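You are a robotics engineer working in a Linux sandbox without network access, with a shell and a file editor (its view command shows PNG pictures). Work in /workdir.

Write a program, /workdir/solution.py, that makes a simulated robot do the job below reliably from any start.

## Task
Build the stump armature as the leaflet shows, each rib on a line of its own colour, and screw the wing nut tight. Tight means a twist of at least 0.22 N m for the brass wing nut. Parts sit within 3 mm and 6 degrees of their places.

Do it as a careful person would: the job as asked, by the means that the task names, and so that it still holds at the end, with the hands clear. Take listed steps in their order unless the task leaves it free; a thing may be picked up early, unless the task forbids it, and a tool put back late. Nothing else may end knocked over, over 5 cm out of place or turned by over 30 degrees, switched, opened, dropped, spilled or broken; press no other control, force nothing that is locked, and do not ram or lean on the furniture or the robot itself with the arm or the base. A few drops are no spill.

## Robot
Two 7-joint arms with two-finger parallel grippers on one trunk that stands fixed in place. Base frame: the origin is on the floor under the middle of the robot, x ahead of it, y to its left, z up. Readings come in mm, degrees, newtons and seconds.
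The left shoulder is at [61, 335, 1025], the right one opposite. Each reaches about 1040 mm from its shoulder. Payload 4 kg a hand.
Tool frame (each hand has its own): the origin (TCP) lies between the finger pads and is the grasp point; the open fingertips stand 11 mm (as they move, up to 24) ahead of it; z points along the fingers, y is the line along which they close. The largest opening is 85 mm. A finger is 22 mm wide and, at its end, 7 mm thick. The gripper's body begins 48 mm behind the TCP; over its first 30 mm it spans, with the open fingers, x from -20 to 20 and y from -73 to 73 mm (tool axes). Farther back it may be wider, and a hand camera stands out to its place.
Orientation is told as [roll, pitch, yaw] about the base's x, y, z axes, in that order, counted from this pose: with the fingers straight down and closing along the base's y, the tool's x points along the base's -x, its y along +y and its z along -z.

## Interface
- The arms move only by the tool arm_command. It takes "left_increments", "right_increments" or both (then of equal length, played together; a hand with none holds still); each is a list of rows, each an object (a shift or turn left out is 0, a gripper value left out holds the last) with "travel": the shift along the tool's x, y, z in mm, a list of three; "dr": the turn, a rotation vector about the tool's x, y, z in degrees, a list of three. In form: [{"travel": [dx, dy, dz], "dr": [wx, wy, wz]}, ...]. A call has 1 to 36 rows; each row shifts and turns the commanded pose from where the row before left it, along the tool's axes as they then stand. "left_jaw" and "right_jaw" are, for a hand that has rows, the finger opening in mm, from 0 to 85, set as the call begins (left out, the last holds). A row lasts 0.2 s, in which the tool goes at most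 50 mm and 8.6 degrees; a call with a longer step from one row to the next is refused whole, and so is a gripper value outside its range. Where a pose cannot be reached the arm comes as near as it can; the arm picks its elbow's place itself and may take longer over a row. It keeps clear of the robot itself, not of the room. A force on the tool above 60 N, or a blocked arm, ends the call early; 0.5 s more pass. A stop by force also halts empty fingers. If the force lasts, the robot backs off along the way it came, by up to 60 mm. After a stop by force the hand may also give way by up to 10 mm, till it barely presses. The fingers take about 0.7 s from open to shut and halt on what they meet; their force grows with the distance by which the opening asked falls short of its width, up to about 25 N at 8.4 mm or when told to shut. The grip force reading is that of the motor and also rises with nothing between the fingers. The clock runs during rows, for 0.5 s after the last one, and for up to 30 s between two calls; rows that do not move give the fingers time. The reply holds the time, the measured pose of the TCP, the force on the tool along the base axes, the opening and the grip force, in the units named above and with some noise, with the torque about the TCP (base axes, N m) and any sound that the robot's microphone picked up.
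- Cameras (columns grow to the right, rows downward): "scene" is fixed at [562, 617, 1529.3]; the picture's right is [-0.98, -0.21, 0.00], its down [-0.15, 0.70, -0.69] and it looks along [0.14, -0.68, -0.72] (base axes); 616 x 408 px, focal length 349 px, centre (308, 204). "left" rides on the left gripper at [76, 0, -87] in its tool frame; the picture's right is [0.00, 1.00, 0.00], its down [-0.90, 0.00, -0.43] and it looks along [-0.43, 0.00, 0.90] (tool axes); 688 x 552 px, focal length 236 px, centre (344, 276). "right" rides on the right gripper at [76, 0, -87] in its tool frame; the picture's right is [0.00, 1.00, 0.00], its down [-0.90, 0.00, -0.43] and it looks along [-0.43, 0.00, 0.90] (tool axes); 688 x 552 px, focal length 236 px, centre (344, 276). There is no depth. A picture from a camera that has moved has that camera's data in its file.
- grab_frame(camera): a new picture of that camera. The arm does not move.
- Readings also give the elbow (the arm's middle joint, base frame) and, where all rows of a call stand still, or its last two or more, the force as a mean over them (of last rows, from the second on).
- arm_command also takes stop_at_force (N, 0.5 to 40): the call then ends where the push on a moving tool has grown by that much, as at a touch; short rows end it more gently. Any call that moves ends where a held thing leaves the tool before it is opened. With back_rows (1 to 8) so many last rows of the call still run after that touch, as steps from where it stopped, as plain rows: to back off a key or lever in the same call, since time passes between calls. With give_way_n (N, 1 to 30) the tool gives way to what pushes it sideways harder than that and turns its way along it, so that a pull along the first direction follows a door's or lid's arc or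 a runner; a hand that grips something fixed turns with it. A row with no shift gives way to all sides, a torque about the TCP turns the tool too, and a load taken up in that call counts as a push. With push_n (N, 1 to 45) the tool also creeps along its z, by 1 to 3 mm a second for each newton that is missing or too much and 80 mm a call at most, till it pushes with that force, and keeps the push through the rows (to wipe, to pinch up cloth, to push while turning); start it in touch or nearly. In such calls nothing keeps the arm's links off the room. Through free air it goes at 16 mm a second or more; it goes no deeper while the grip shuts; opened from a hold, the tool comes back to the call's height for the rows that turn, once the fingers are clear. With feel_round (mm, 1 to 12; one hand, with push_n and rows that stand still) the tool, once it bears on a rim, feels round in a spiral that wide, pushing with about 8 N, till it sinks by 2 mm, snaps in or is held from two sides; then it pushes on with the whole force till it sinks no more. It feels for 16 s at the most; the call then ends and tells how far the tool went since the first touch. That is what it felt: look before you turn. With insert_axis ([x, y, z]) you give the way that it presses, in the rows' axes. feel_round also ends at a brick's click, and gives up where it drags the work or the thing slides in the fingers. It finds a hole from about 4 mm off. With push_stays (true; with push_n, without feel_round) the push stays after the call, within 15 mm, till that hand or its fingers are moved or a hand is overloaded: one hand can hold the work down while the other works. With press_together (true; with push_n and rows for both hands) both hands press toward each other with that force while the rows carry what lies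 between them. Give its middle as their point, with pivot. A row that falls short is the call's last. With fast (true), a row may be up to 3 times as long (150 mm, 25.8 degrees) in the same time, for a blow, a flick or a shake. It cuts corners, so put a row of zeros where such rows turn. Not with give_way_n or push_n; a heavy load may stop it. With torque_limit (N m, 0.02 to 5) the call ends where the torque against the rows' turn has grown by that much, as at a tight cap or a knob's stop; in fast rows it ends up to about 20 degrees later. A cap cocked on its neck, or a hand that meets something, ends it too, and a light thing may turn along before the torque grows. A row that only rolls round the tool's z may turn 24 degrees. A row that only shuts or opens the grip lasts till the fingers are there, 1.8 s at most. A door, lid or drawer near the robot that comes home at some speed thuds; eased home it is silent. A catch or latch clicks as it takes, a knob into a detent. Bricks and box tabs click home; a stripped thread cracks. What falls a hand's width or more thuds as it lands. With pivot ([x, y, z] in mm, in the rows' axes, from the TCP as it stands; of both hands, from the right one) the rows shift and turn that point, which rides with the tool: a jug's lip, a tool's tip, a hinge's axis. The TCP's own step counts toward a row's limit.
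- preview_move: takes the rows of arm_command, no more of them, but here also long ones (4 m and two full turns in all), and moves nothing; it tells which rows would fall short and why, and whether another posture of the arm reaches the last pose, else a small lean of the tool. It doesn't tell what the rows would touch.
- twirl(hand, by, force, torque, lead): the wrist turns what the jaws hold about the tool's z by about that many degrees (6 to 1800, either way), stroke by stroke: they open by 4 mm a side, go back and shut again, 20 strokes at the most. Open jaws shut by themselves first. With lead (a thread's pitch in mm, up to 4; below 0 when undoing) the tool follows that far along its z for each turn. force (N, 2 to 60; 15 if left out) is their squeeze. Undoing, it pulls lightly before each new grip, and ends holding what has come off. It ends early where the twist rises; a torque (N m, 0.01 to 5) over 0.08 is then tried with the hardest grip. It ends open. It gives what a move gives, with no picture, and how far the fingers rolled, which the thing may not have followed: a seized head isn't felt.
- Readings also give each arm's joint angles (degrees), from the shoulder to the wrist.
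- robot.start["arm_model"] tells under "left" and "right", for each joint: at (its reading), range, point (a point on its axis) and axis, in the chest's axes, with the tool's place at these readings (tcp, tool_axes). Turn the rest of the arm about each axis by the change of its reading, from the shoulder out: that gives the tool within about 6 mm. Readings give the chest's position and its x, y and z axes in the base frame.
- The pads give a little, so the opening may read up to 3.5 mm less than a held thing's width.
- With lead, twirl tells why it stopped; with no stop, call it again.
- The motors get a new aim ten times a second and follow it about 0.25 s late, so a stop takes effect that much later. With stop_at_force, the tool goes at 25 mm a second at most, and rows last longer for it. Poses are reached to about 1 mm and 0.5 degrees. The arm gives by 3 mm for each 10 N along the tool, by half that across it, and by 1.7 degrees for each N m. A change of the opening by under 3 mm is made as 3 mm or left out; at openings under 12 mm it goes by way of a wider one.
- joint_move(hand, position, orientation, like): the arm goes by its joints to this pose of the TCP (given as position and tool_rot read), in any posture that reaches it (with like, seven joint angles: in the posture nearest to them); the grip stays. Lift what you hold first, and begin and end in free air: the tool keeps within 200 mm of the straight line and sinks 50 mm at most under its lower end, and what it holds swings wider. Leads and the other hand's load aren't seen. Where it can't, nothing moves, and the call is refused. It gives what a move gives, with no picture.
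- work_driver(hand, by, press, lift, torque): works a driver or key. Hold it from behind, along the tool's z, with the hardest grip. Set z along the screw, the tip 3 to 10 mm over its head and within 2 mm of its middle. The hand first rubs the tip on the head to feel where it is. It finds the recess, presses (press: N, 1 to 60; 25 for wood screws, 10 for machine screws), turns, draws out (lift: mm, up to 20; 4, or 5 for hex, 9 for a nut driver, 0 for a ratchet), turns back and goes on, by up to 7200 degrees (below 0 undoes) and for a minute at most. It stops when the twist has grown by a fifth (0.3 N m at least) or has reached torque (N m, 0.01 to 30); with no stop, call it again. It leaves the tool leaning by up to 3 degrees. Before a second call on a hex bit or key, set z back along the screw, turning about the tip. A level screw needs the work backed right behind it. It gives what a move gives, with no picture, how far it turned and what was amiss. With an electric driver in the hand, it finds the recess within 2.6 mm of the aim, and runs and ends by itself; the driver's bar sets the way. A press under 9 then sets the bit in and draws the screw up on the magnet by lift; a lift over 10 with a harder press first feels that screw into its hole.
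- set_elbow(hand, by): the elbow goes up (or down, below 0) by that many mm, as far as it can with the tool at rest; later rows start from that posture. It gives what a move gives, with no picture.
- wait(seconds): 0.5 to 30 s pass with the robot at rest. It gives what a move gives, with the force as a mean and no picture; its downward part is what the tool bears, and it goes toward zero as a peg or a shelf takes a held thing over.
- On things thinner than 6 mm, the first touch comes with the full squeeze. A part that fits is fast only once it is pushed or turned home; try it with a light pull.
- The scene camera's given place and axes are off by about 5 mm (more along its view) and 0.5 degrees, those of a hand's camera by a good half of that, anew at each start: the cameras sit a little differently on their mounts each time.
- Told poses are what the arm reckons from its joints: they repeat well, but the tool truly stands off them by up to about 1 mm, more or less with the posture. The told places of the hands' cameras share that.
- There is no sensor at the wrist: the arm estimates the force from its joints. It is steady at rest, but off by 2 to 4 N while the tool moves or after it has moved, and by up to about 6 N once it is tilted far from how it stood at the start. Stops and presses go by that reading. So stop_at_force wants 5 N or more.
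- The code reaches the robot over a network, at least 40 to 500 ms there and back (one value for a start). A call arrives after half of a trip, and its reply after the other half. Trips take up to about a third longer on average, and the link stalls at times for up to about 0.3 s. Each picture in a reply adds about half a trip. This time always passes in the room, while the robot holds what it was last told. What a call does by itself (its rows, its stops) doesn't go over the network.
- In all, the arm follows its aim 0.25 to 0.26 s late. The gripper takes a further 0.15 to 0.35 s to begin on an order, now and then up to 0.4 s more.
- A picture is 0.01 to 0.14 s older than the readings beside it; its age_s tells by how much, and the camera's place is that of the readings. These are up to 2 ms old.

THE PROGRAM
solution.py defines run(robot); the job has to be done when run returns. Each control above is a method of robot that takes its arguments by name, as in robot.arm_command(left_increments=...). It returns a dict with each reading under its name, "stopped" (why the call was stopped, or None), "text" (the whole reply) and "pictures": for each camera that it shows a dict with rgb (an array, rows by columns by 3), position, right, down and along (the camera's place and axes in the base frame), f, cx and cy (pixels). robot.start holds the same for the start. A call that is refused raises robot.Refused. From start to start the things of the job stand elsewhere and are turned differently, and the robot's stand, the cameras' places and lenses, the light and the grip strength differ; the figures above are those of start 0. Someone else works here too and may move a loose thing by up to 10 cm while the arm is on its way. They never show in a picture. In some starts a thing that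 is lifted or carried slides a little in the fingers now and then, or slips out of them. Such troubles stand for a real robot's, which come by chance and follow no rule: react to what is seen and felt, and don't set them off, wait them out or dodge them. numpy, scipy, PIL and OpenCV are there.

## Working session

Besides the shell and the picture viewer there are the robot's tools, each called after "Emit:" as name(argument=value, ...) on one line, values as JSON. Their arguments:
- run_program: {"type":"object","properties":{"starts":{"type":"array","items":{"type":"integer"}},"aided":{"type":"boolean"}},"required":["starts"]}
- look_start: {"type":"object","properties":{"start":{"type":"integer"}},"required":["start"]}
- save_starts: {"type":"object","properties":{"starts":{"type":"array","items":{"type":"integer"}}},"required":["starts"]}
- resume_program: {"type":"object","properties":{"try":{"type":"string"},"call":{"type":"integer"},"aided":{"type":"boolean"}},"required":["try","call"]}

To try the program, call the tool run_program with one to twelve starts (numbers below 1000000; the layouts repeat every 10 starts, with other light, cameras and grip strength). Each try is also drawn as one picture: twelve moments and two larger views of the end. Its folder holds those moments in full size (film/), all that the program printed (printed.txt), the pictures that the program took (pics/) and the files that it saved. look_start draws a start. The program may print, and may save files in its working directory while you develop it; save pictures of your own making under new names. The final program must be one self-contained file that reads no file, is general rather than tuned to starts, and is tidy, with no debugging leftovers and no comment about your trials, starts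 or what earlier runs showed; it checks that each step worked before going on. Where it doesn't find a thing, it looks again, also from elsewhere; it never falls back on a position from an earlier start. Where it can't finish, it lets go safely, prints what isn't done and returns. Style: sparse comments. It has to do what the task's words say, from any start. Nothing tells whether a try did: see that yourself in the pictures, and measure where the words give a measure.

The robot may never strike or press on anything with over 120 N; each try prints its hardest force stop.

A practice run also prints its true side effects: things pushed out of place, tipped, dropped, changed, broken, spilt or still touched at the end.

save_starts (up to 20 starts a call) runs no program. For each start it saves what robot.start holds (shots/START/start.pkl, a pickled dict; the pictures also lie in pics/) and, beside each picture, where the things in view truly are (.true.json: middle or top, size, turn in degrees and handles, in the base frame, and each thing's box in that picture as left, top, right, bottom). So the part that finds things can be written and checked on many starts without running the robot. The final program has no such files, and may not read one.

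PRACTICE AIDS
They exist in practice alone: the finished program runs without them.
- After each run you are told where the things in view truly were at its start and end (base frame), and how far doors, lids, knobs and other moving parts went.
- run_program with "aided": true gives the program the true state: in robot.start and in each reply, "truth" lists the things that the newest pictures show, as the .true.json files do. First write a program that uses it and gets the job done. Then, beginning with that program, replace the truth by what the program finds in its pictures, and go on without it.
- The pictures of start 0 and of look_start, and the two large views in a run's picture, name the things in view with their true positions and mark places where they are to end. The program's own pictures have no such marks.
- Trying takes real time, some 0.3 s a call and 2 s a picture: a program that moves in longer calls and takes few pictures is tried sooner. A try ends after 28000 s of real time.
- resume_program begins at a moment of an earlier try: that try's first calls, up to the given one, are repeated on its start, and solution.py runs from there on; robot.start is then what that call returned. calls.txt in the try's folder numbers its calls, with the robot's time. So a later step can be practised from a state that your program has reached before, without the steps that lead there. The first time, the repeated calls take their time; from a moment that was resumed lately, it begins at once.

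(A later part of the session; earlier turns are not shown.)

```bash
cd /workdir; ls; wc -l src/*; cat mk.sh
```

```text
__pycache__
dv.py
ed.py
exp1.py
exp2.py
explore_old.py
fake.py
geo.py
kin.py
ld.py
lib0.py
lib1.py
mk.sh
mont.py
mounts.pkl
p1.py
p2.py
p3.py
p4.py
p5.py
p6.py
pics
rs.py
runs
shots
solution.py
src
start0
t1.py
t10.py
t11.py
t12.py
t13.py
t14.py
t15.py
t16.py
t17.py
t18.py
t19.py
t2.py
t20.py
t3.py
t4.py
t5.py
t6.py
t7.py
t8.py
t9.py
v
   83 src/a_head.py
  209 src/b_arm.py
  101 src/c_view.py
  225 src/d_shape.py
  232 src/e_find.py
  628 src/j_job.py
   41 src/z_dev.py
 1519 total
#!/bin/sh
cd /workdir
if [ "$1" = final ]; then cat src/[a-y]_*.py | grep -v '#DEV' > solution.py; else cat src/[a-z]_*.py > solution.py; fi
python3 -m py_compile solution.py && wc -l solution.py
```

```bash
cd /workdir; cat src/a_*.py src/b_*.py
```

```text
from copy import copy
from functools import cached_property
from itertools import product

import cv2
import numpy as np
from scipy import ndimage
from scipy.spatial import cKDTree
from scipy.spatial.transform import Rotation as Rot

TABLE = 740.0
RACK = 746.0
DECK = 764.0
TIP = 929.0
UP = np.array([0.0, 0.0, 1.0])
FLIP = np.diag([-1.0, 1.0, -1.0])


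class Failed(Exception):
    """The job cannot be finished."""


    """A step went wrong and has to be tried anew."""


def rot(axis, deg):
    c, s = np.cos(np.radians(deg)), np.sin(np.radians(deg))
    return np.array({'x': [[1, 0, 0], [0, c, -s], [0, s, c]],
                     'y': [[c, 0, s], [0, 1, 0], [-s, 0, c]],
                     'z': [[c, -s, 0], [s, c, 0], [0, 0, 1]]}[axis], float)


def spin(v):
    return Rot.from_rotvec(v, degrees=True).as_matrix()


def unspin(R):
    return Rot.from_matrix(R).as_rotvec(degrees=True)


def wrap(a, period=360.0):
    return (a + period / 2) % period - period / 2


def norm(v):
    return float(np.linalg.norm(v))


def unit(v):
    return np.asarray(v, float) / max(norm(v), 1e-9)


def way(az):
    return np.array([np.cos(np.radians(az)), np.sin(np.radians(az)), 0.0])


def azimuth(v):
    return float(np.degrees(np.arctan2(v[1], v[0])))


def at(p, z):
    return np.array([p[0], p[1], z], float)


def grid(xs, ys, zs):
    return np.stack(np.meshgrid(xs, ys, zs), -1).reshape(-1, 3).astype(float)


def pointing(axis):
    """Axes with z along this one and x level."""
    x = unit(np.cross(UP, axis) + [1e-6, 0, 0])
    return np.array([x, np.cross(axis, x), axis]).T


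def tool(az, tilt):
    """Tool axes with the camera towards az and the fingers tilted from straight down that way."""
    return rot('z', az) @ rot('y', -tilt) @ np.diag([1.0, -1.0, -1.0])


def tip_reach(opening):
    return float(np.interp(opening, [12, 25, 40, 60, 85], [23.5, 23.2, 21.7, 18.0, 10.5]))

# ---------------------------------------------------------------- arms

class Arm:
    LIMITS = np.array([175, 126, 175, 145, 175, 117, 175.0])
    UPPER, FORE, HAND = 420.8, 314.3, 309.5

    def __init__(self, robot, side):
        self.robot, self.side = robot, side
        self.sign = 1 if side == 'left' else -1
        self.shoulder = np.array([60.0, 331.0 * self.sign, 1025.0])
        self.mount, self.wood = np.zeros(6), None
        self.held = self.lost = None
        self.read(robot.start)
        self.aim, self.aim_R = self.p, self.R
        C, M = camera_pose((robot.start['pictures'].get(side) or robot.grab_frame(camera=side)['pictures'][side]))
        self.camera = self.R.T @ (C - self.p), self.R.T @ M

    def read(self, reply):
        s = self.side
        self.reply = reply
        self.p = np.array(reply[s + '_position'], float)
        self.R = Rot.from_euler('xyz', reply[s + '_tool_rot'], degrees=True).as_matrix() @ FLIP
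        self.force = np.array(reply[s + '_wrist_force'], float)
        self.twist = reply[s + '_torque'][2]
        self.width = reply[s + '_gripper_width']
        self.joints = np.array(reply[s + '_joint angles'], float)
        self.stopped = reply['stopped']

    def check_hold(self):
        if self.held and self.width < 1:
            self.lose(self.held.on(self), 'slipped out')

    def lose(self, thing, how):
        self.held, self.lost = None, thing
        raise Again(f'the {thing.kind.name} {how}')

    def facing(self, p):
        return azimuth(np.asarray(p) - self.shoulder)

    def bearing(self, az, p):
        """An azimuth at p, unwrapped to the range through which the wrist can turn."""
        middle = self.facing(p) + 10 * self.sign
        return middle + wrap(az - middle)

    def eased(self, p, R):
        """The pose, leaning towards the shoulder by as much as the reach asks."""
        leans = (spin(a * way(self.facing(p) - 90)) @ R for a in range(0, 45, 3))
        return p, next((Q for Q in leans if norm(p - self.HAND * Q[:, 2] - self.shoulder) < 712), R)

    def holding(self, thing):
        """The pose of the hand that puts what it holds there."""
        R = thing.R @ self.held.R.T
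        return thing.p - R @ self.held.p, R

    def postures(self, p, R):
        """Elbow-up joint angles for a pose, each with a cost that grows near the limits of the arm."""
        wrist = p - self.HAND * R[:, 2]
        a, b, d = self.UPPER, self.FORE, norm(wrist - self.shoulder)
        if not 250 < d < 728:
            return []
        n = (wrist - self.shoulder) / d
        up = unit(UP - n * n[2])
        along = (a * a - b * b + d * d) / (2 * d)
        found = []
        for swivel in range(-60, 61, 15):
            out = up * np.cos(np.radians(swivel)) + np.cross(n, up) * np.sin(np.radians(swivel))
            u = (n * along + np.sqrt(a * a - along ** 2) * out) / a
            q1, q2 = azimuth(u), np.degrees(np.arccos(u[2]))
            A = rot('z', q1) @ rot('y', q2)
            g = A.T @ (n * d - u * a) / b
            q3, q4 = azimuth(g), np.degrees(np.arccos(g[2]))
            M = (A @ rot('z', q3) @ rot('y', q4)).T @ R @ np.diag([-1.0, -1.0, 1.0])
            q5, q6, q7 = azimuth(M[:, 2]), np.degrees(np.arccos(M[2, 2])), azimuth([-M[2, 0], M[2, 1]])
            for w in ((q5, q6, q7), (wrap(q5 + 180), -q6, wrap(q7 + 180))):
                q = np.array([-q1, q2, q3, q4, *w]) * [self.sign, 1, self.sign, 1, self.sign, 1, self.sign]
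                cramp = np.sum(np.maximum(0, 20 - self.LIMITS + abs(q)) ** 2) / 60 + max(0, d - 700) ** 2 / 150
                if self.side == 'right':
                    cramp += min(30, max(0, 25 - q[5])) ** 2 / 60
                found.append((abs(swivel) / 30 + abs(q[4]) / 90 + cramp, q))
        return found

    def strain(self, p, R):
        return min((cost for cost, _ in self.postures(p, R)), default=1e3)

    def jump(self, p, R):
        rpy = Rot.from_matrix(R @ FLIP).as_euler('xyz', degrees=True).tolist()
        for _, like in sorted(self.postures(p, R), key=lambda c: c[0] + abs(c[1] - self.joints).sum() / 500)[:4]:
            if norm(self.p - p) < 4 and abs(like - self.joints).max() < 35:
                return
            try:
                self.read(self.robot.joint_move(hand=self.side, position=p.tolist(), orientation=rpy,
                                                like=like.tolist()))
            except self.robot.Refused:
                log('REFUSED', p, self.joints, like)  #DEV
                continue
            self.aim, self.aim_R = (self.p, self.R) if self.stopped else (p, R)
            trace(self, 'jump', p, R)  #DEV
            return self.check_hold()
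        self.go((p, R))

    def between(self, p0, R0, p1, R1, step, turn):
        """Poses along a straight line; the wrist turns the way that keeps its last joint in range."""
        az0, az1 = (self.bearing(azimuth(R[:, 0] + np.cross(UP, R[:, 1])), p) for p, R in ((p0, R0), (p1, R1)))
        off = az0 - self.facing(p0)
        if p0 is self.aim and abs(off) > 140 and off * self.sign * self.joints[6] > 0:
            az0 -= 360 * np.sign(off)
        d_az = wrap(az1 - az0) if abs(wrap(az1 - az0)) < 25 else az1 - az0
        rest0 = rot('z', -az0) @ R0
        lean = unspin(rot('z', -az1) @ R1 @ rest0.T)
        n = int(max(1, np.ceil(norm(p1 - p0) / step), np.ceil((abs(d_az) + norm(lean)) / turn)))
        return [(p0 + (p1 - p0) * k, rot('z', az0 + d_az * k) @ spin(lean * k) @ rest0)
                for k in np.arange(1, n + 1) / n]

    def play(self, poses, jaw=None, **options):
        for i in range(0, len(poses), 36):
            rows = []
            for p, R in poses[i:i + 36]:
                rows.append({'travel': (self.aim_R.T @ (p - self.aim)).tolist(),
                             'dr': unspin(self.aim_R.T @ R).tolist()})
                self.aim, self.aim_R = p, R
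            call = {self.side + '_increments': rows, **options}
            if jaw is not None and i == 0:
                call[self.side + '_jaw'] = float(jaw)
            self.read(self.robot.arm_command(**call))
            if self.stopped or options.keys() & {'push_n', 'give_way_n'}:
                self.aim, self.aim_R = self.p, self.R
                break
        trace(self, 'play', *poses[-1], options)  #DEV
        self.check_hold()
        return not self.stopped

    def go(self, *stops, jaw=None, step=40.0, turn=8.0, **options):
        """Move through stops, each a position or a (position, axes) pair; False if something stopped the arm."""
        poses, p0, R0 = [], self.aim, self.aim_R
        for stop in stops:
            p1, R1 = stop if isinstance(stop, tuple) else (stop, R0)
            p1 = np.array(p1, float)
            poses += self.between(p0, R0, p1, R1, step, turn)
            p0, R0 = p1, R1
        done = self.play(poses, jaw, **options)
        if done and not options and norm(self.p - self.aim) < 12:
            trust = 0.5 if norm(self.p - self.aim) < 1.5 else 0.85
            self.aim = self.aim + trust * (self.p - self.aim)
            self.aim_R = spin(trust * unspin(self.R @ self.aim_R.T)) @ self.aim_R
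        return done

    def travel(self, p, R, over=990.0, jaw=None):
        """Up to the height over, across, and down."""
        stops = [self.eased(at(self.aim, over), self.aim_R)] * int(self.aim[2] < over - 5)
        stops += [self.eased(at(p, over), R)] * int(p[2] < over - 5)
        return self.go(*stops * (norm(at(p - self.aim, 0)) > 25), (p, R), jaw=jaw)

    def probe(self, p, force, fine=12.0):
        """Go straight towards p, slowly at the end, and stop at a touch; True if there was one."""
        R, near = self.aim_R, p + min(fine, norm(self.aim - p)) * unit(self.aim - p)
        poses = self.between(self.aim, R, near, R, 40, 8) + self.between(near, R, p, R, 2.5, 8)
        return not self.play(poses, stop_at_force=force)

    def feel(self, axis, push, wide):
        """Feel round for a hole along an axis, and push into it."""
        self.play([(self.aim, self.aim_R)] * 3, push_n=push, feel_round=wide, insert_axis=(self.R.T @ axis).tolist())

    def roll(self, by, step, jaw=None, sink=0.0, rest=0, **options):
        """Turn about the fingers' line, once they have had the time to reach a new opening."""
        shares = [0] * 4 * (jaw is not None) + [*np.linspace(0, 1, int(np.ceil(abs(by) / step)) + 1)[1:]] + [1] * rest
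        return self.play([(self.aim - k * sink * UP, self.aim_R @ rot('z', k * by)) for k in shares], jaw, **options)

    def settle(self, p, R, within=0.6):
        for _ in range(3):
            if norm(self.p - p) < within and norm(unspin(self.R @ R.T)) < 0.6:
                break
            self.go((p, R))

    def grip(self, opening):
        if opening:
            self.held = None
        self.play([(self.aim, self.aim_R)], opening)

    def look(self):
        pic = self.robot.grab_frame(camera=self.side)['pictures'][self.side]
        C, M = camera_pose(pic)
        self.R = spin(unspin(M @ self.camera[1].T))
        self.p = C - self.R @ self.camera[0]
        view = View(pic, self)
        keep(view, self)  #DEV
        return view


def hand_boxes(opening):
    tip, y = tip_reach(opening), opening / 2
    return np.array([(-11, 11, y, y + 7, tip - 9, tip), (-11, 11, y, y + 11, tip - 36, tip - 9),
                     (-20, 20, y - 6, y + 13, -80, tip - 37), (-14, 14, y, y + 33, -80, tip - 43),
                     (-38, 38, 0, 45, -130, -72), (-52, 86, 0, 20, -126, -82), (-46, 46, 0, 46, -330, -126)])


def clearance(p, R, opening, points):
    """The least distance of the hand at a pose from the points."""
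    boxes, q = hand_boxes(opening), (points - p) @ R
    q[:, 1] = abs(q[:, 1])
    outside = np.maximum(0, np.maximum(boxes[:, None, ::2] - q, q - boxes[:, None, 1::2]))
    return float(np.sqrt((outside ** 2).sum(2).min(initial=1e4)))


def headroom(p, R, opening):
    """The heights of the fingertips and of the rest of the hand over the table."""
    ends = hand_boxes(opening).reshape(-1, 3, 2) * np.array([R[2, 0], -abs(R[2, 1]), R[2, 2]])[:, None]
    heights = p[2] - TABLE + ends.min(2).sum(1)
    return heights[:2].min(), heights[2:].min()
```

```bash
cd /workdir; cat src/c_*.py src/d_*.py
```

```text
# ---------------------------------------------------------------- pictures

def lookup(image, uv, outside=0.0):
    flat = np.asarray(uv, np.float32).reshape(-1, 2)
    n = len(flat)
    grid = np.pad(flat, ((0, -n % 512 or 512), (0, 0))).reshape(-1, 512, 2)
    found = cv2.remap(image, grid, None, cv2.INTER_LINEAR, borderValue=(outside,) * 3)
    return found.reshape(-1, *image.shape[2:])[:n].reshape(np.shape(uv)[:-1] + image.shape[2:])


def camera_pose(pic):
    return np.array(pic['position'], float), np.array([pic[k] for k in ('right', 'down', 'along')], float).T


class View:
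    """A picture of a hand camera; colours are taken relative to the table's."""

    def __init__(self, pic, arm):
        self.p, self.R, self.width = arm.p, arm.R, arm.width
        self.f, self.mid = pic['f'], np.array([pic['cx'], pic['cy']]) - 0.5
        self.told = camera_pose(pic)
        self.remount(arm.mount)
        rgb = cv2.GaussianBlur(np.asarray(pic['rgb'], np.float32), (0, 0), 0.7)
        self.free = self.past_hand(rgb.shape[:2])
        if arm.wood is None:
            uv = self.project(np.mgrid[540:820:8, -500:400:8, TABLE:TABLE + 1].reshape(3, -1).T)
            arm.wood = np.median(lookup(rgb, uv)[lookup(self.free, uv) > 0.9], axis=0)
        rgb = rgb / arm.wood
        self.rgb = rgb / np.percentile(rgb[::4, ::4, 1][self.free[::4, ::4] > 0], 70).astype(np.float32)
        r, g, b = np.log(cv2.GaussianBlur(self.rgb, (0, 0), 0.6) + 0.06).transpose(2, 0, 1)
        self.warm, self.cool, self.light = r - g, b - g, g

    @cached_property
    def steep(self):
        """How much of an edge lies at or next to each pixel, for eight ways across it."""
        level = cv2.blur(self.rgb.mean(2), (7, 7)) + 0.4
        gx, gy = (cv2.Sobel(self.rgb, cv2.CV_32F, *d, scale=1 / 8) for d in ((1, 0), (0, 1)))
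        xx, xy, yy = ((a * b).sum(2) for a, b in ((gx, gx), (gx, gy), (gy, gy)))
        strength = np.sqrt(xx + yy) / level
        strength = np.clip((strength - 0.02) / 0.06, 0, 1) ** 0.7 * np.minimum(1, strength / cv2.dilate(strength + 1e-6, np.ones((5, 5)))) ** 2
        angle = np.arctan2(2 * xy, xx - yy)
        return np.array([cv2.dilate(strength * np.maximum(0, np.cos(angle - k * np.pi / 4)), np.ones((2, 2)))
                         for k in range(8)])

    @cached_property
    def tints(self):
        warm, cool = self.warm, self.cool
        dim = cv2.morphologyEx(self.light, cv2.MORPH_CLOSE, np.ones((61, 61))) - self.light
        brass = (-cool - 0.25 - np.maximum(warm - 0.05, 0)) / 0.1
        signs = {'red': (warm - 0.3) / 0.15,
                 'blue': np.minimum(cool - 0.3, -warm * 1.5 - 0.1) / 0.15,
                 'green': np.minimum(-warm - 0.25, 0.5 - cool) / 0.15,
                 'grey': np.minimum((dim - 0.3) / 0.3, (0.25 - abs(warm)) / 0.1),
                 'brown': np.minimum(np.minimum(warm - 0.06, 0.5 - warm) / 0.06, 1.5 - brass),
                 'brass': brass,
                 'pale': np.minimum(0.2 - abs(warm), 0.25 - abs(cool)) / 0.08}
        return {name: np.clip(sign, 0, 1) for name, sign in signs.items()}

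    def past(self, clouds):
        """The same view with each of these clouds of points, and what lies behind it, blanked out."""
        view = copy(self)
        view.free = self.free.copy()
        for cloud in clouds:
            uv = np.clip(self.project(cloud), -2000, 2000)
            cv2.fillConvexPoly(view.free, cv2.convexHull(np.round(uv).astype(np.int32)), 0)
        view.free = cv2.erode(view.free, np.ones((5, 5)))
        return view

    def remount(self, mount):
        self.C = self.told[0] + self.R @ mount[:3]
        self.M = spin(self.R @ mount[3:]) @ self.told[1]

    def project(self, P):
        q = (np.asarray(P, float) - self.C) @ self.M
        return self.mid + self.f * q[..., :2] / np.maximum(q[..., 2:], 1e-3)

    def ray(self, uv):
        q = (np.asarray(uv, float) - self.mid) / self.f
        return np.concatenate([q, np.ones_like(q[..., :1])], -1) @ self.M.T

    def hit(self, uv, z):
        d = self.ray(uv)
        return self.C + d * (z - self.C[2]) / np.minimum(d[..., 2:], -1e-3)

    def past_hand(self, shape):
        free = np.ones(shape, np.float32)
        free[int(self.mid[1] + 0.8 * self.f):] = free[:2] = free[:, :2] = free[:, -2:] = 0
        tip, y = tip_reach(self.width), self.width / 2
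        parts = [[(38, 0, -75), (38, 45, -75), (18, 0, -48), (18, 30, -48), (-30, 0, -48), (-30, 45, -75)],
                 [(x, y + dy, tip + dz) for x in (-12, 12) for dy, dz in ((-1, 1), (9, 1), (-1, -40), (17, -40))],
                 [(x, v, z) for x in (-20, 20) for v, z in ((y, tip - 42), (y + 26, tip - 46), (8, -80), (70, -80))]]
        for side in (1, -1):
            for part in parts:
                uv = self.project(self.p + np.array(part) * [1, side, 1] @ self.R.T)
                cv2.fillConvexPoly(free, cv2.convexHull(np.round(uv).astype(np.int32)), 0)
        return free

    def sees(self, P):
        return lookup(self.free, self.project(P)) > 0.9


# ---------------------------------------------------------------- shapes and their fit to pictures

def ring(radius, sides=36, start=0.0):
    return np.array([radius * way(start + a)[:2] for a in np.arange(sides) * 360 / sides])


def prism(outline, low, high, origin=(0, 0, 0), axes=np.eye(3), hole=False, taper=0.0):
    return np.array(outline, float), low, high, np.array(origin, float), np.array(axes, float), hole, taper


class Shape:
    """A union of prisms (outlines run counterclockwise; a prism of no height is paint)."""

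    def __init__(self, *prisms, pitch=2.5):
        rows = []
        for outline, low, high, origin, axes, hole, taper in prisms:
            corners = np.pad(outline, ((0, 0), (0, 1)))
            sides, rises = np.roll(corners, -1, 0) - corners, max(high - low, 1e-6) * UP - taper * corners
            normals = np.array([unit(n) for n in np.cross(sides, rises)]) * (-1 if hole else 1)
            local = []
            for i, (corner, side, rise, normal) in enumerate(zip(corners, sides, rises, normals)):
                for z, size, face in ((high, 1 - taper, UP), (low, 1, -UP))[:1 + (high > low)]:
                    for k in self.spread(norm(side), pitch):
                        local.append([size * (corner + k * side) + z * UP, unit(side), face,
                                      normal if high > low else face, 0])
                if high > low and not hole:
                    for k in self.spread(high - low, pitch):
                        local.append([corner + low * UP + k * rise, unit(rise), normal, normals[i - 1],
                                      normal @ normals[i - 1] > 0.9])
            rows += [np.concatenate([origin + axes @ r[0], *(axes @ v for v in r[1:4]), r[4:]]) for r in local]
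        self.points, self.tangents, self.n1, self.n2, smooth = np.split(np.array(rows), [3, 6, 9, 12], 1)
        self.smooth = smooth[:, 0] > 0
        self.middle = (self.points.min(0) + self.points.max(0)) / 2
        self.corner = np.floor(self.points.min(0)) - 2
        cells = self.corner + np.moveaxis(np.indices((self.points.max(0) + 4 - self.corner).astype(int)), 0, -1)
        solid = np.zeros(cells.shape[:3], bool)
        for outline, low, high, origin, axes, hole, taper in prisms:
            q = (cells - origin) @ axes
            q[..., :2] /= 1 - taper * np.clip((q[..., 2:] - low) / max(high - low, 1), 0, 1)
            stencil = cv2.fillPoly(np.zeros((1200, 1200), np.uint8), [np.round(outline * 4 + 600).astype(np.int32)], 1)
            i = np.clip(np.round(q[..., :2] * 4 + 600).astype(int), 0, 1199)
            within = (stencil[i[..., 1], i[..., 0]] > 0) & (q[..., 2] >= low) & (q[..., 2] <= high) & (high > low)
            solid = solid & ~within if hole else solid | within
        self.solid = ndimage.binary_erosion(solid)
        self.body = np.random.default_rng(0).permutation(cells[self.solid])[:200]

    @staticmethod
    def spread(length, pitch):
        n = max(1, round(length / pitch))
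        return (np.arange(n) + 0.5) / n

    def covers(self, P, eye):
        """Whether the shape lies between the points and the eye, all in its own frame."""
        d = (eye - P) / np.linalg.norm(eye - P, axis=1, keepdims=True)
        i = np.round(P[:, None] + d[:, None] * np.geomspace(1.5, 130, 36)[:, None] - self.corner).astype(int)
        return self.solid[tuple(np.moveaxis(np.clip(i, 0, np.array(self.solid.shape) - 1), -1, 0))].any(1)

    def edges(self, view, p, R, masked=True):
        eye = (view.C - p) @ R
        a, b = (np.sum((eye - self.points) * n, 1) > 0 for n in (self.n1, self.n2))
        shown = np.flatnonzero(np.where(self.smooth, a ^ b, a | b))
        if masked:
            shown = shown[view.sees(p + self.points[shown] @ R.T)]
        shown = shown[~self.covers(self.points[shown], eye)]
        return self.points[shown], self.tangents[shown]


def across(view, P, T):
    """Where edge points lie in the picture, and the way across each edge there."""
    uv = view.project(P)
    t = view.project(P + 0.5 * T) - uv
    return uv, t[:, ::-1] * [1, -1] / (np.linalg.norm(t, axis=1, keepdims=True) + 1e-9)


def matches(view, P, T, reach):
    """The best edge within reach (pixels) of each point: its place, its normal and the trust in it."""
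    uv, n = across(view, P, T)
    s = np.arange(-reach - 1, reach + 1.1, 0.5)
    line = uv[:, None] + n[:, None] * s[:, None]
    profile = sum(lookup(view.rgb, line + k * n[:, None, ::-1] * [1, -1]) for k in (-1, 0, 1)) / 3
    steep = np.linalg.norm(profile[:, 2:] - profile[:, :-2], axis=2) / (profile.mean((1, 2))[:, None] + 0.4)
    a, b, c, s = steep[:, :-2], steep[:, 1:-1], steep[:, 2:], s[2:-2]
    worth = np.minimum(b, 0.1 + 0.3 * b) * ((b >= a) & (b > c)) * np.exp(-0.7 * (s / reach) ** 2)
    k = worth.argmax(1)
    a, b, c, worth = (v[np.arange(len(k)), k] for v in (a, b, c, worth))
    offset = s[k] + 0.25 * (a - c) / np.minimum(a - 2 * b + c, -1e-6) * (worth > 0)
    return uv + n * offset[:, None], n, np.clip((b - 0.02) / 0.04, 0, 1) * (worth > 0)


def pad_edges():
    inner, outer, corner, heel, face, tip = 44.05, 49.1, 7.7, -26.35, 42.7, 11.15
    ends = np.array([[(11, inner, heel), (11, inner, corner)], [(11, outer, 0), (11, outer, corner)],
                     [(11, inner, corner), (11, outer, corner)], [(11, inner, heel), (11, outer, heel)],
                     [(-11, face, -17), (-11, face, corner)], [(-11, face, tip), (11, face, tip)]])
    ends = np.concatenate([ends, ends * [1, -1, 1]])
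    return np.array([(a + k * (b - a), unit(b - a)) for a, b in ends for k in np.linspace(0.2, 0.8, 8)]).swapaxes(0, 1)


def fit(shape, views, p, R, slack, reaches=(5, 3, 2, 2), frame=np.eye(3), arm=None, pads=False):
    """Move a pose onto the edges in the views; slack bounds its shifts and turns along the frame's axes.

    With an arm, the mount of its camera is found as well. Returns the pose and the share of edges met.
    """
    slack = np.concatenate([slack, [6, 6, 10, 0.6, 0.6, 0.6] if arm else np.zeros(6)])
    axes = np.flatnonzero(slack)
    x = np.concatenate([np.zeros(6), arm.mount if arm else np.zeros(6)])

    def pose(x):
        for view in views if arm else ():
            view.remount(x[6:])
        return p + frame @ x[:3], spin(frame @ x[3:6]) @ R

    def misses(x):
        q, Q = pose(x)
        return np.concatenate([np.sum((v.project(P if fixed else q + P @ Q.T) - uv) * n, 1)
                               for v, fixed, P, uv, n, _ in found])

    for reach in reaches:
        q, Q = pose(x)
        seen = [(v, *shape.edges(v, q, Q)) for v in views]
        found = [(v, False, P, *matches(v, q + P @ Q.T, T @ Q.T, reach)) for v, P, T in seen if len(P) > 4]
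        if not found:
            return p, R, 0.0
        for v in views if pads else ():
            P, T = pad_edges() @ v.R.T
            found.append((v, True, v.p + P, *matches(v, v.p + P, T, reach)))
        trust = np.concatenate([f[-1] for f in found])
        e = misses(x)
        J = np.array([(misses(x + 0.05 * np.eye(12)[i]) - e) / 0.05 for i in axes]).T.reshape(len(e), -1)
        step, prior = np.zeros(len(axes)), 16 / slack[axes] ** 2
        for scale in (0.6 * reach, 0.4 * reach, 0.25 * reach, 0.25 * reach):
            w = trust / (1 + ((e + J @ step) / scale) ** 2)
            step = -np.linalg.solve(J.T @ (J * w[:, None]) + np.diag(prior), J.T @ (w * e) + prior * x[axes])
        x[axes] += step
    if arm:
        arm.mount = x[6:]
    return *pose(x), float(np.mean(trust * (abs(misses(x)) < 1.2)))


def scan(view, shape, poses, area, tints, keep=6):
    """The likeliest places in an area (x0, x1, y0, y1) for a shape in any of the poses (height, axes).

    Each of the tints is a map of a colour, with the points of the shape that bear that colour.
    """
    size = np.array(view.free.shape[::-1]) - 1
    tints = [(tint * view.free, P[::len(P) // 24 + 1]) for tint, P in tints]

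    def pixels(places, P):
        uv = view.project(places[:, None] + P)
        return tuple(np.clip(np.round(uv), 0, size).astype(int).transpose(2, 0, 1)[::-1])

    hits = []
    xs, ys = (np.linspace(a, b, int(np.ceil((b - a) / 70)) + 1) for a, b in (area[:2], area[2:]))
    for (x0, x1), (y0, y1), (z, R) in product(zip(xs, xs[1:]), zip(ys, ys[1:]), poses):
        middle = np.array([(x0 + x1) / 2, (y0 + y1) / 2, z])
        depth = (middle + R @ shape.middle - view.C) @ view.M[:, 2]
        v, u = pixels(grid((x0, x1), (y0, y1), [z]), tints[0][1] @ R.T)
        if depth < 60 or tints[0][0][v.min():v.max(), u.min():u.max()].sum() < 10:
            continue
        cell = 2.0 * max(depth, 100) / view.f
        places = grid(np.arange(x0, x1, cell), np.arange(y0, y1, cell), [z])
        colour = np.ones(len(places))
        for tint, P in tints:
            where = pixels(places, P @ R.T)
            colour *= tint[where].sum(1) / np.maximum(view.free[where].sum(1), 0.5 * len(P))
        places, colour = places[colour > 0.25], colour[colour > 0.25]
        if not len(places):
            continue
        P, T = shape.edges(view, places.mean(0), R, masked=False)
        some = np.random.default_rng(0).permutation(len(P))[:90]
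        n = across(view, places.mean(0) + P[some] @ R.T, T[some] @ R.T)[1]
        where = pixels(places, P[some] @ R.T)
        steep = view.steep[(np.round(np.arctan2(n[:, 1], n[:, 0]) * 8 / np.pi).astype(int) % 8, *where)]
        score = colour * (steep * view.free[where]).sum(1) / np.maximum(view.free[where].sum(1), 0.7 * len(some))
        for _ in range(2):
            k = score.argmax()
            hits.append((score[k], places[k], R))
            score = score * (np.linalg.norm(places - places[k], axis=1) > 14)
    best = []
    for score, p, R in sorted(hits, key=lambda hit: -hit[0]):
        if len(best) < keep and all(norm(p + R @ shape.middle - q - Q @ shape.middle) > 14 for _, q, Q in best):
            best.append((score, p, R))
    return best


def slotted(radius):
    mouth = np.sqrt(radius ** 2 - 49)
    side = [(34, 4.9), (mouth - 3.5, 4.9), (mouth, 7)]
    gap = np.degrees(np.arcsin(7 / radius))
    tooth = [(x, -y) for x, y in side[::-1]] + side + [radius * way(a)[:2] for a in np.linspace(gap, 60 - gap, 9)[1:-1]]
    outline = np.concatenate([np.array(tooth) @ rot('z', a)[:2, :2].T for a in range(0, 360, 60)])
    return Shape(prism(outline, 0, 8.5), prism(ring(13.5), 8.5, 24), prism(ring(7.2, 6, 30), 0, 24, hole=True))


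def box(x0, x1, y0, y1):
    return [(x0, y0), (x1, y0), (x1, y1), (x0, y1)]


def rib(outer, *extras):
    """The origin is the foot of the inner edge; x runs outward."""
    notch = [(0, 11.7), (2.3, 9.7), (10, 9.7), (10, -0.7), (2.3, -0.7), (0, -2.7)]
    outline = [(0, 0), *outer, (45, 104), (48, 122), (11, 122), (11, 131), (0, 131)]
    outline += [(u, h + level) for level in (108, 64, 20) for u, h in notch]
    paint = [prism(box(-8, 8, low, high), 4.5, 4.5, (30, 0, 0), rot('z', a) @ ON_EDGE)
             for a in (0, 180) for low, high in ((30, 100), (110, 122))]
    return Shape(prism(outline, -4.5, 4.5, axes=ON_EDGE), prism(box(22, 38, -4.5, 4.5), 122, 122), *paint, *extras)


ON_EDGE = rot('x', 90)
PIN_FOOT, PIN_AXES = np.array([58, 0, 61.3]), rot('y', 40)
RED = rib([(78, 0), (78, 10), (60, 22), (50, 38), (45, 58)])
BLUE = rib([(56, 0), (55.5, 8), (45, 22), (45, 30), (66, 54.6), (50, 68), (45, 76)],
           prism(ring(2.5, 16), 0, 19.6, PIN_FOOT, PIN_AXES))
WING = [(8.5, 1), (21, 9), (21.5, 17), (17, 22.5), (12, 20), (7, 10)]
NUT = Shape(prism(ring(9.3, 24), 0, 10, taper=0.21), prism(ring(4, 16), 0, 10, hole=True),
            *(prism(WING, -1.8, 1.8, axes=rot('z', a) @ ON_EDGE) for a in (0, 180)), pitch=1.5)
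LINES = Shape(*(prism(box(58.2, 104.85, -6.35, 6.35), 0, 0, axes=rot('z', a)) for a in range(0, 360, 60)))
ROD = Shape(prism(ring(6.9, 6, 30), 0, 145), prism(ring(3, 16), 145, 164))
LARGE, SMALL = slotted(56), slotted(46)
SPACER = Shape(prism(ring(12), 0, 20), prism(ring(7.65, 24), 0, 20, hole=True))
CAP = Shape(prism(ring(42.9, 48), 0, 12.5), prism(ring(13.4), 12.5, 28.5), prism(ring(3.9, 12), 0, 28.5, hole=True))
STUB = Shape(prism(ring(9.4, 24), 0, 45))
FLAT = np.array([15, 15, 0, 0, 0, 15.0])
```

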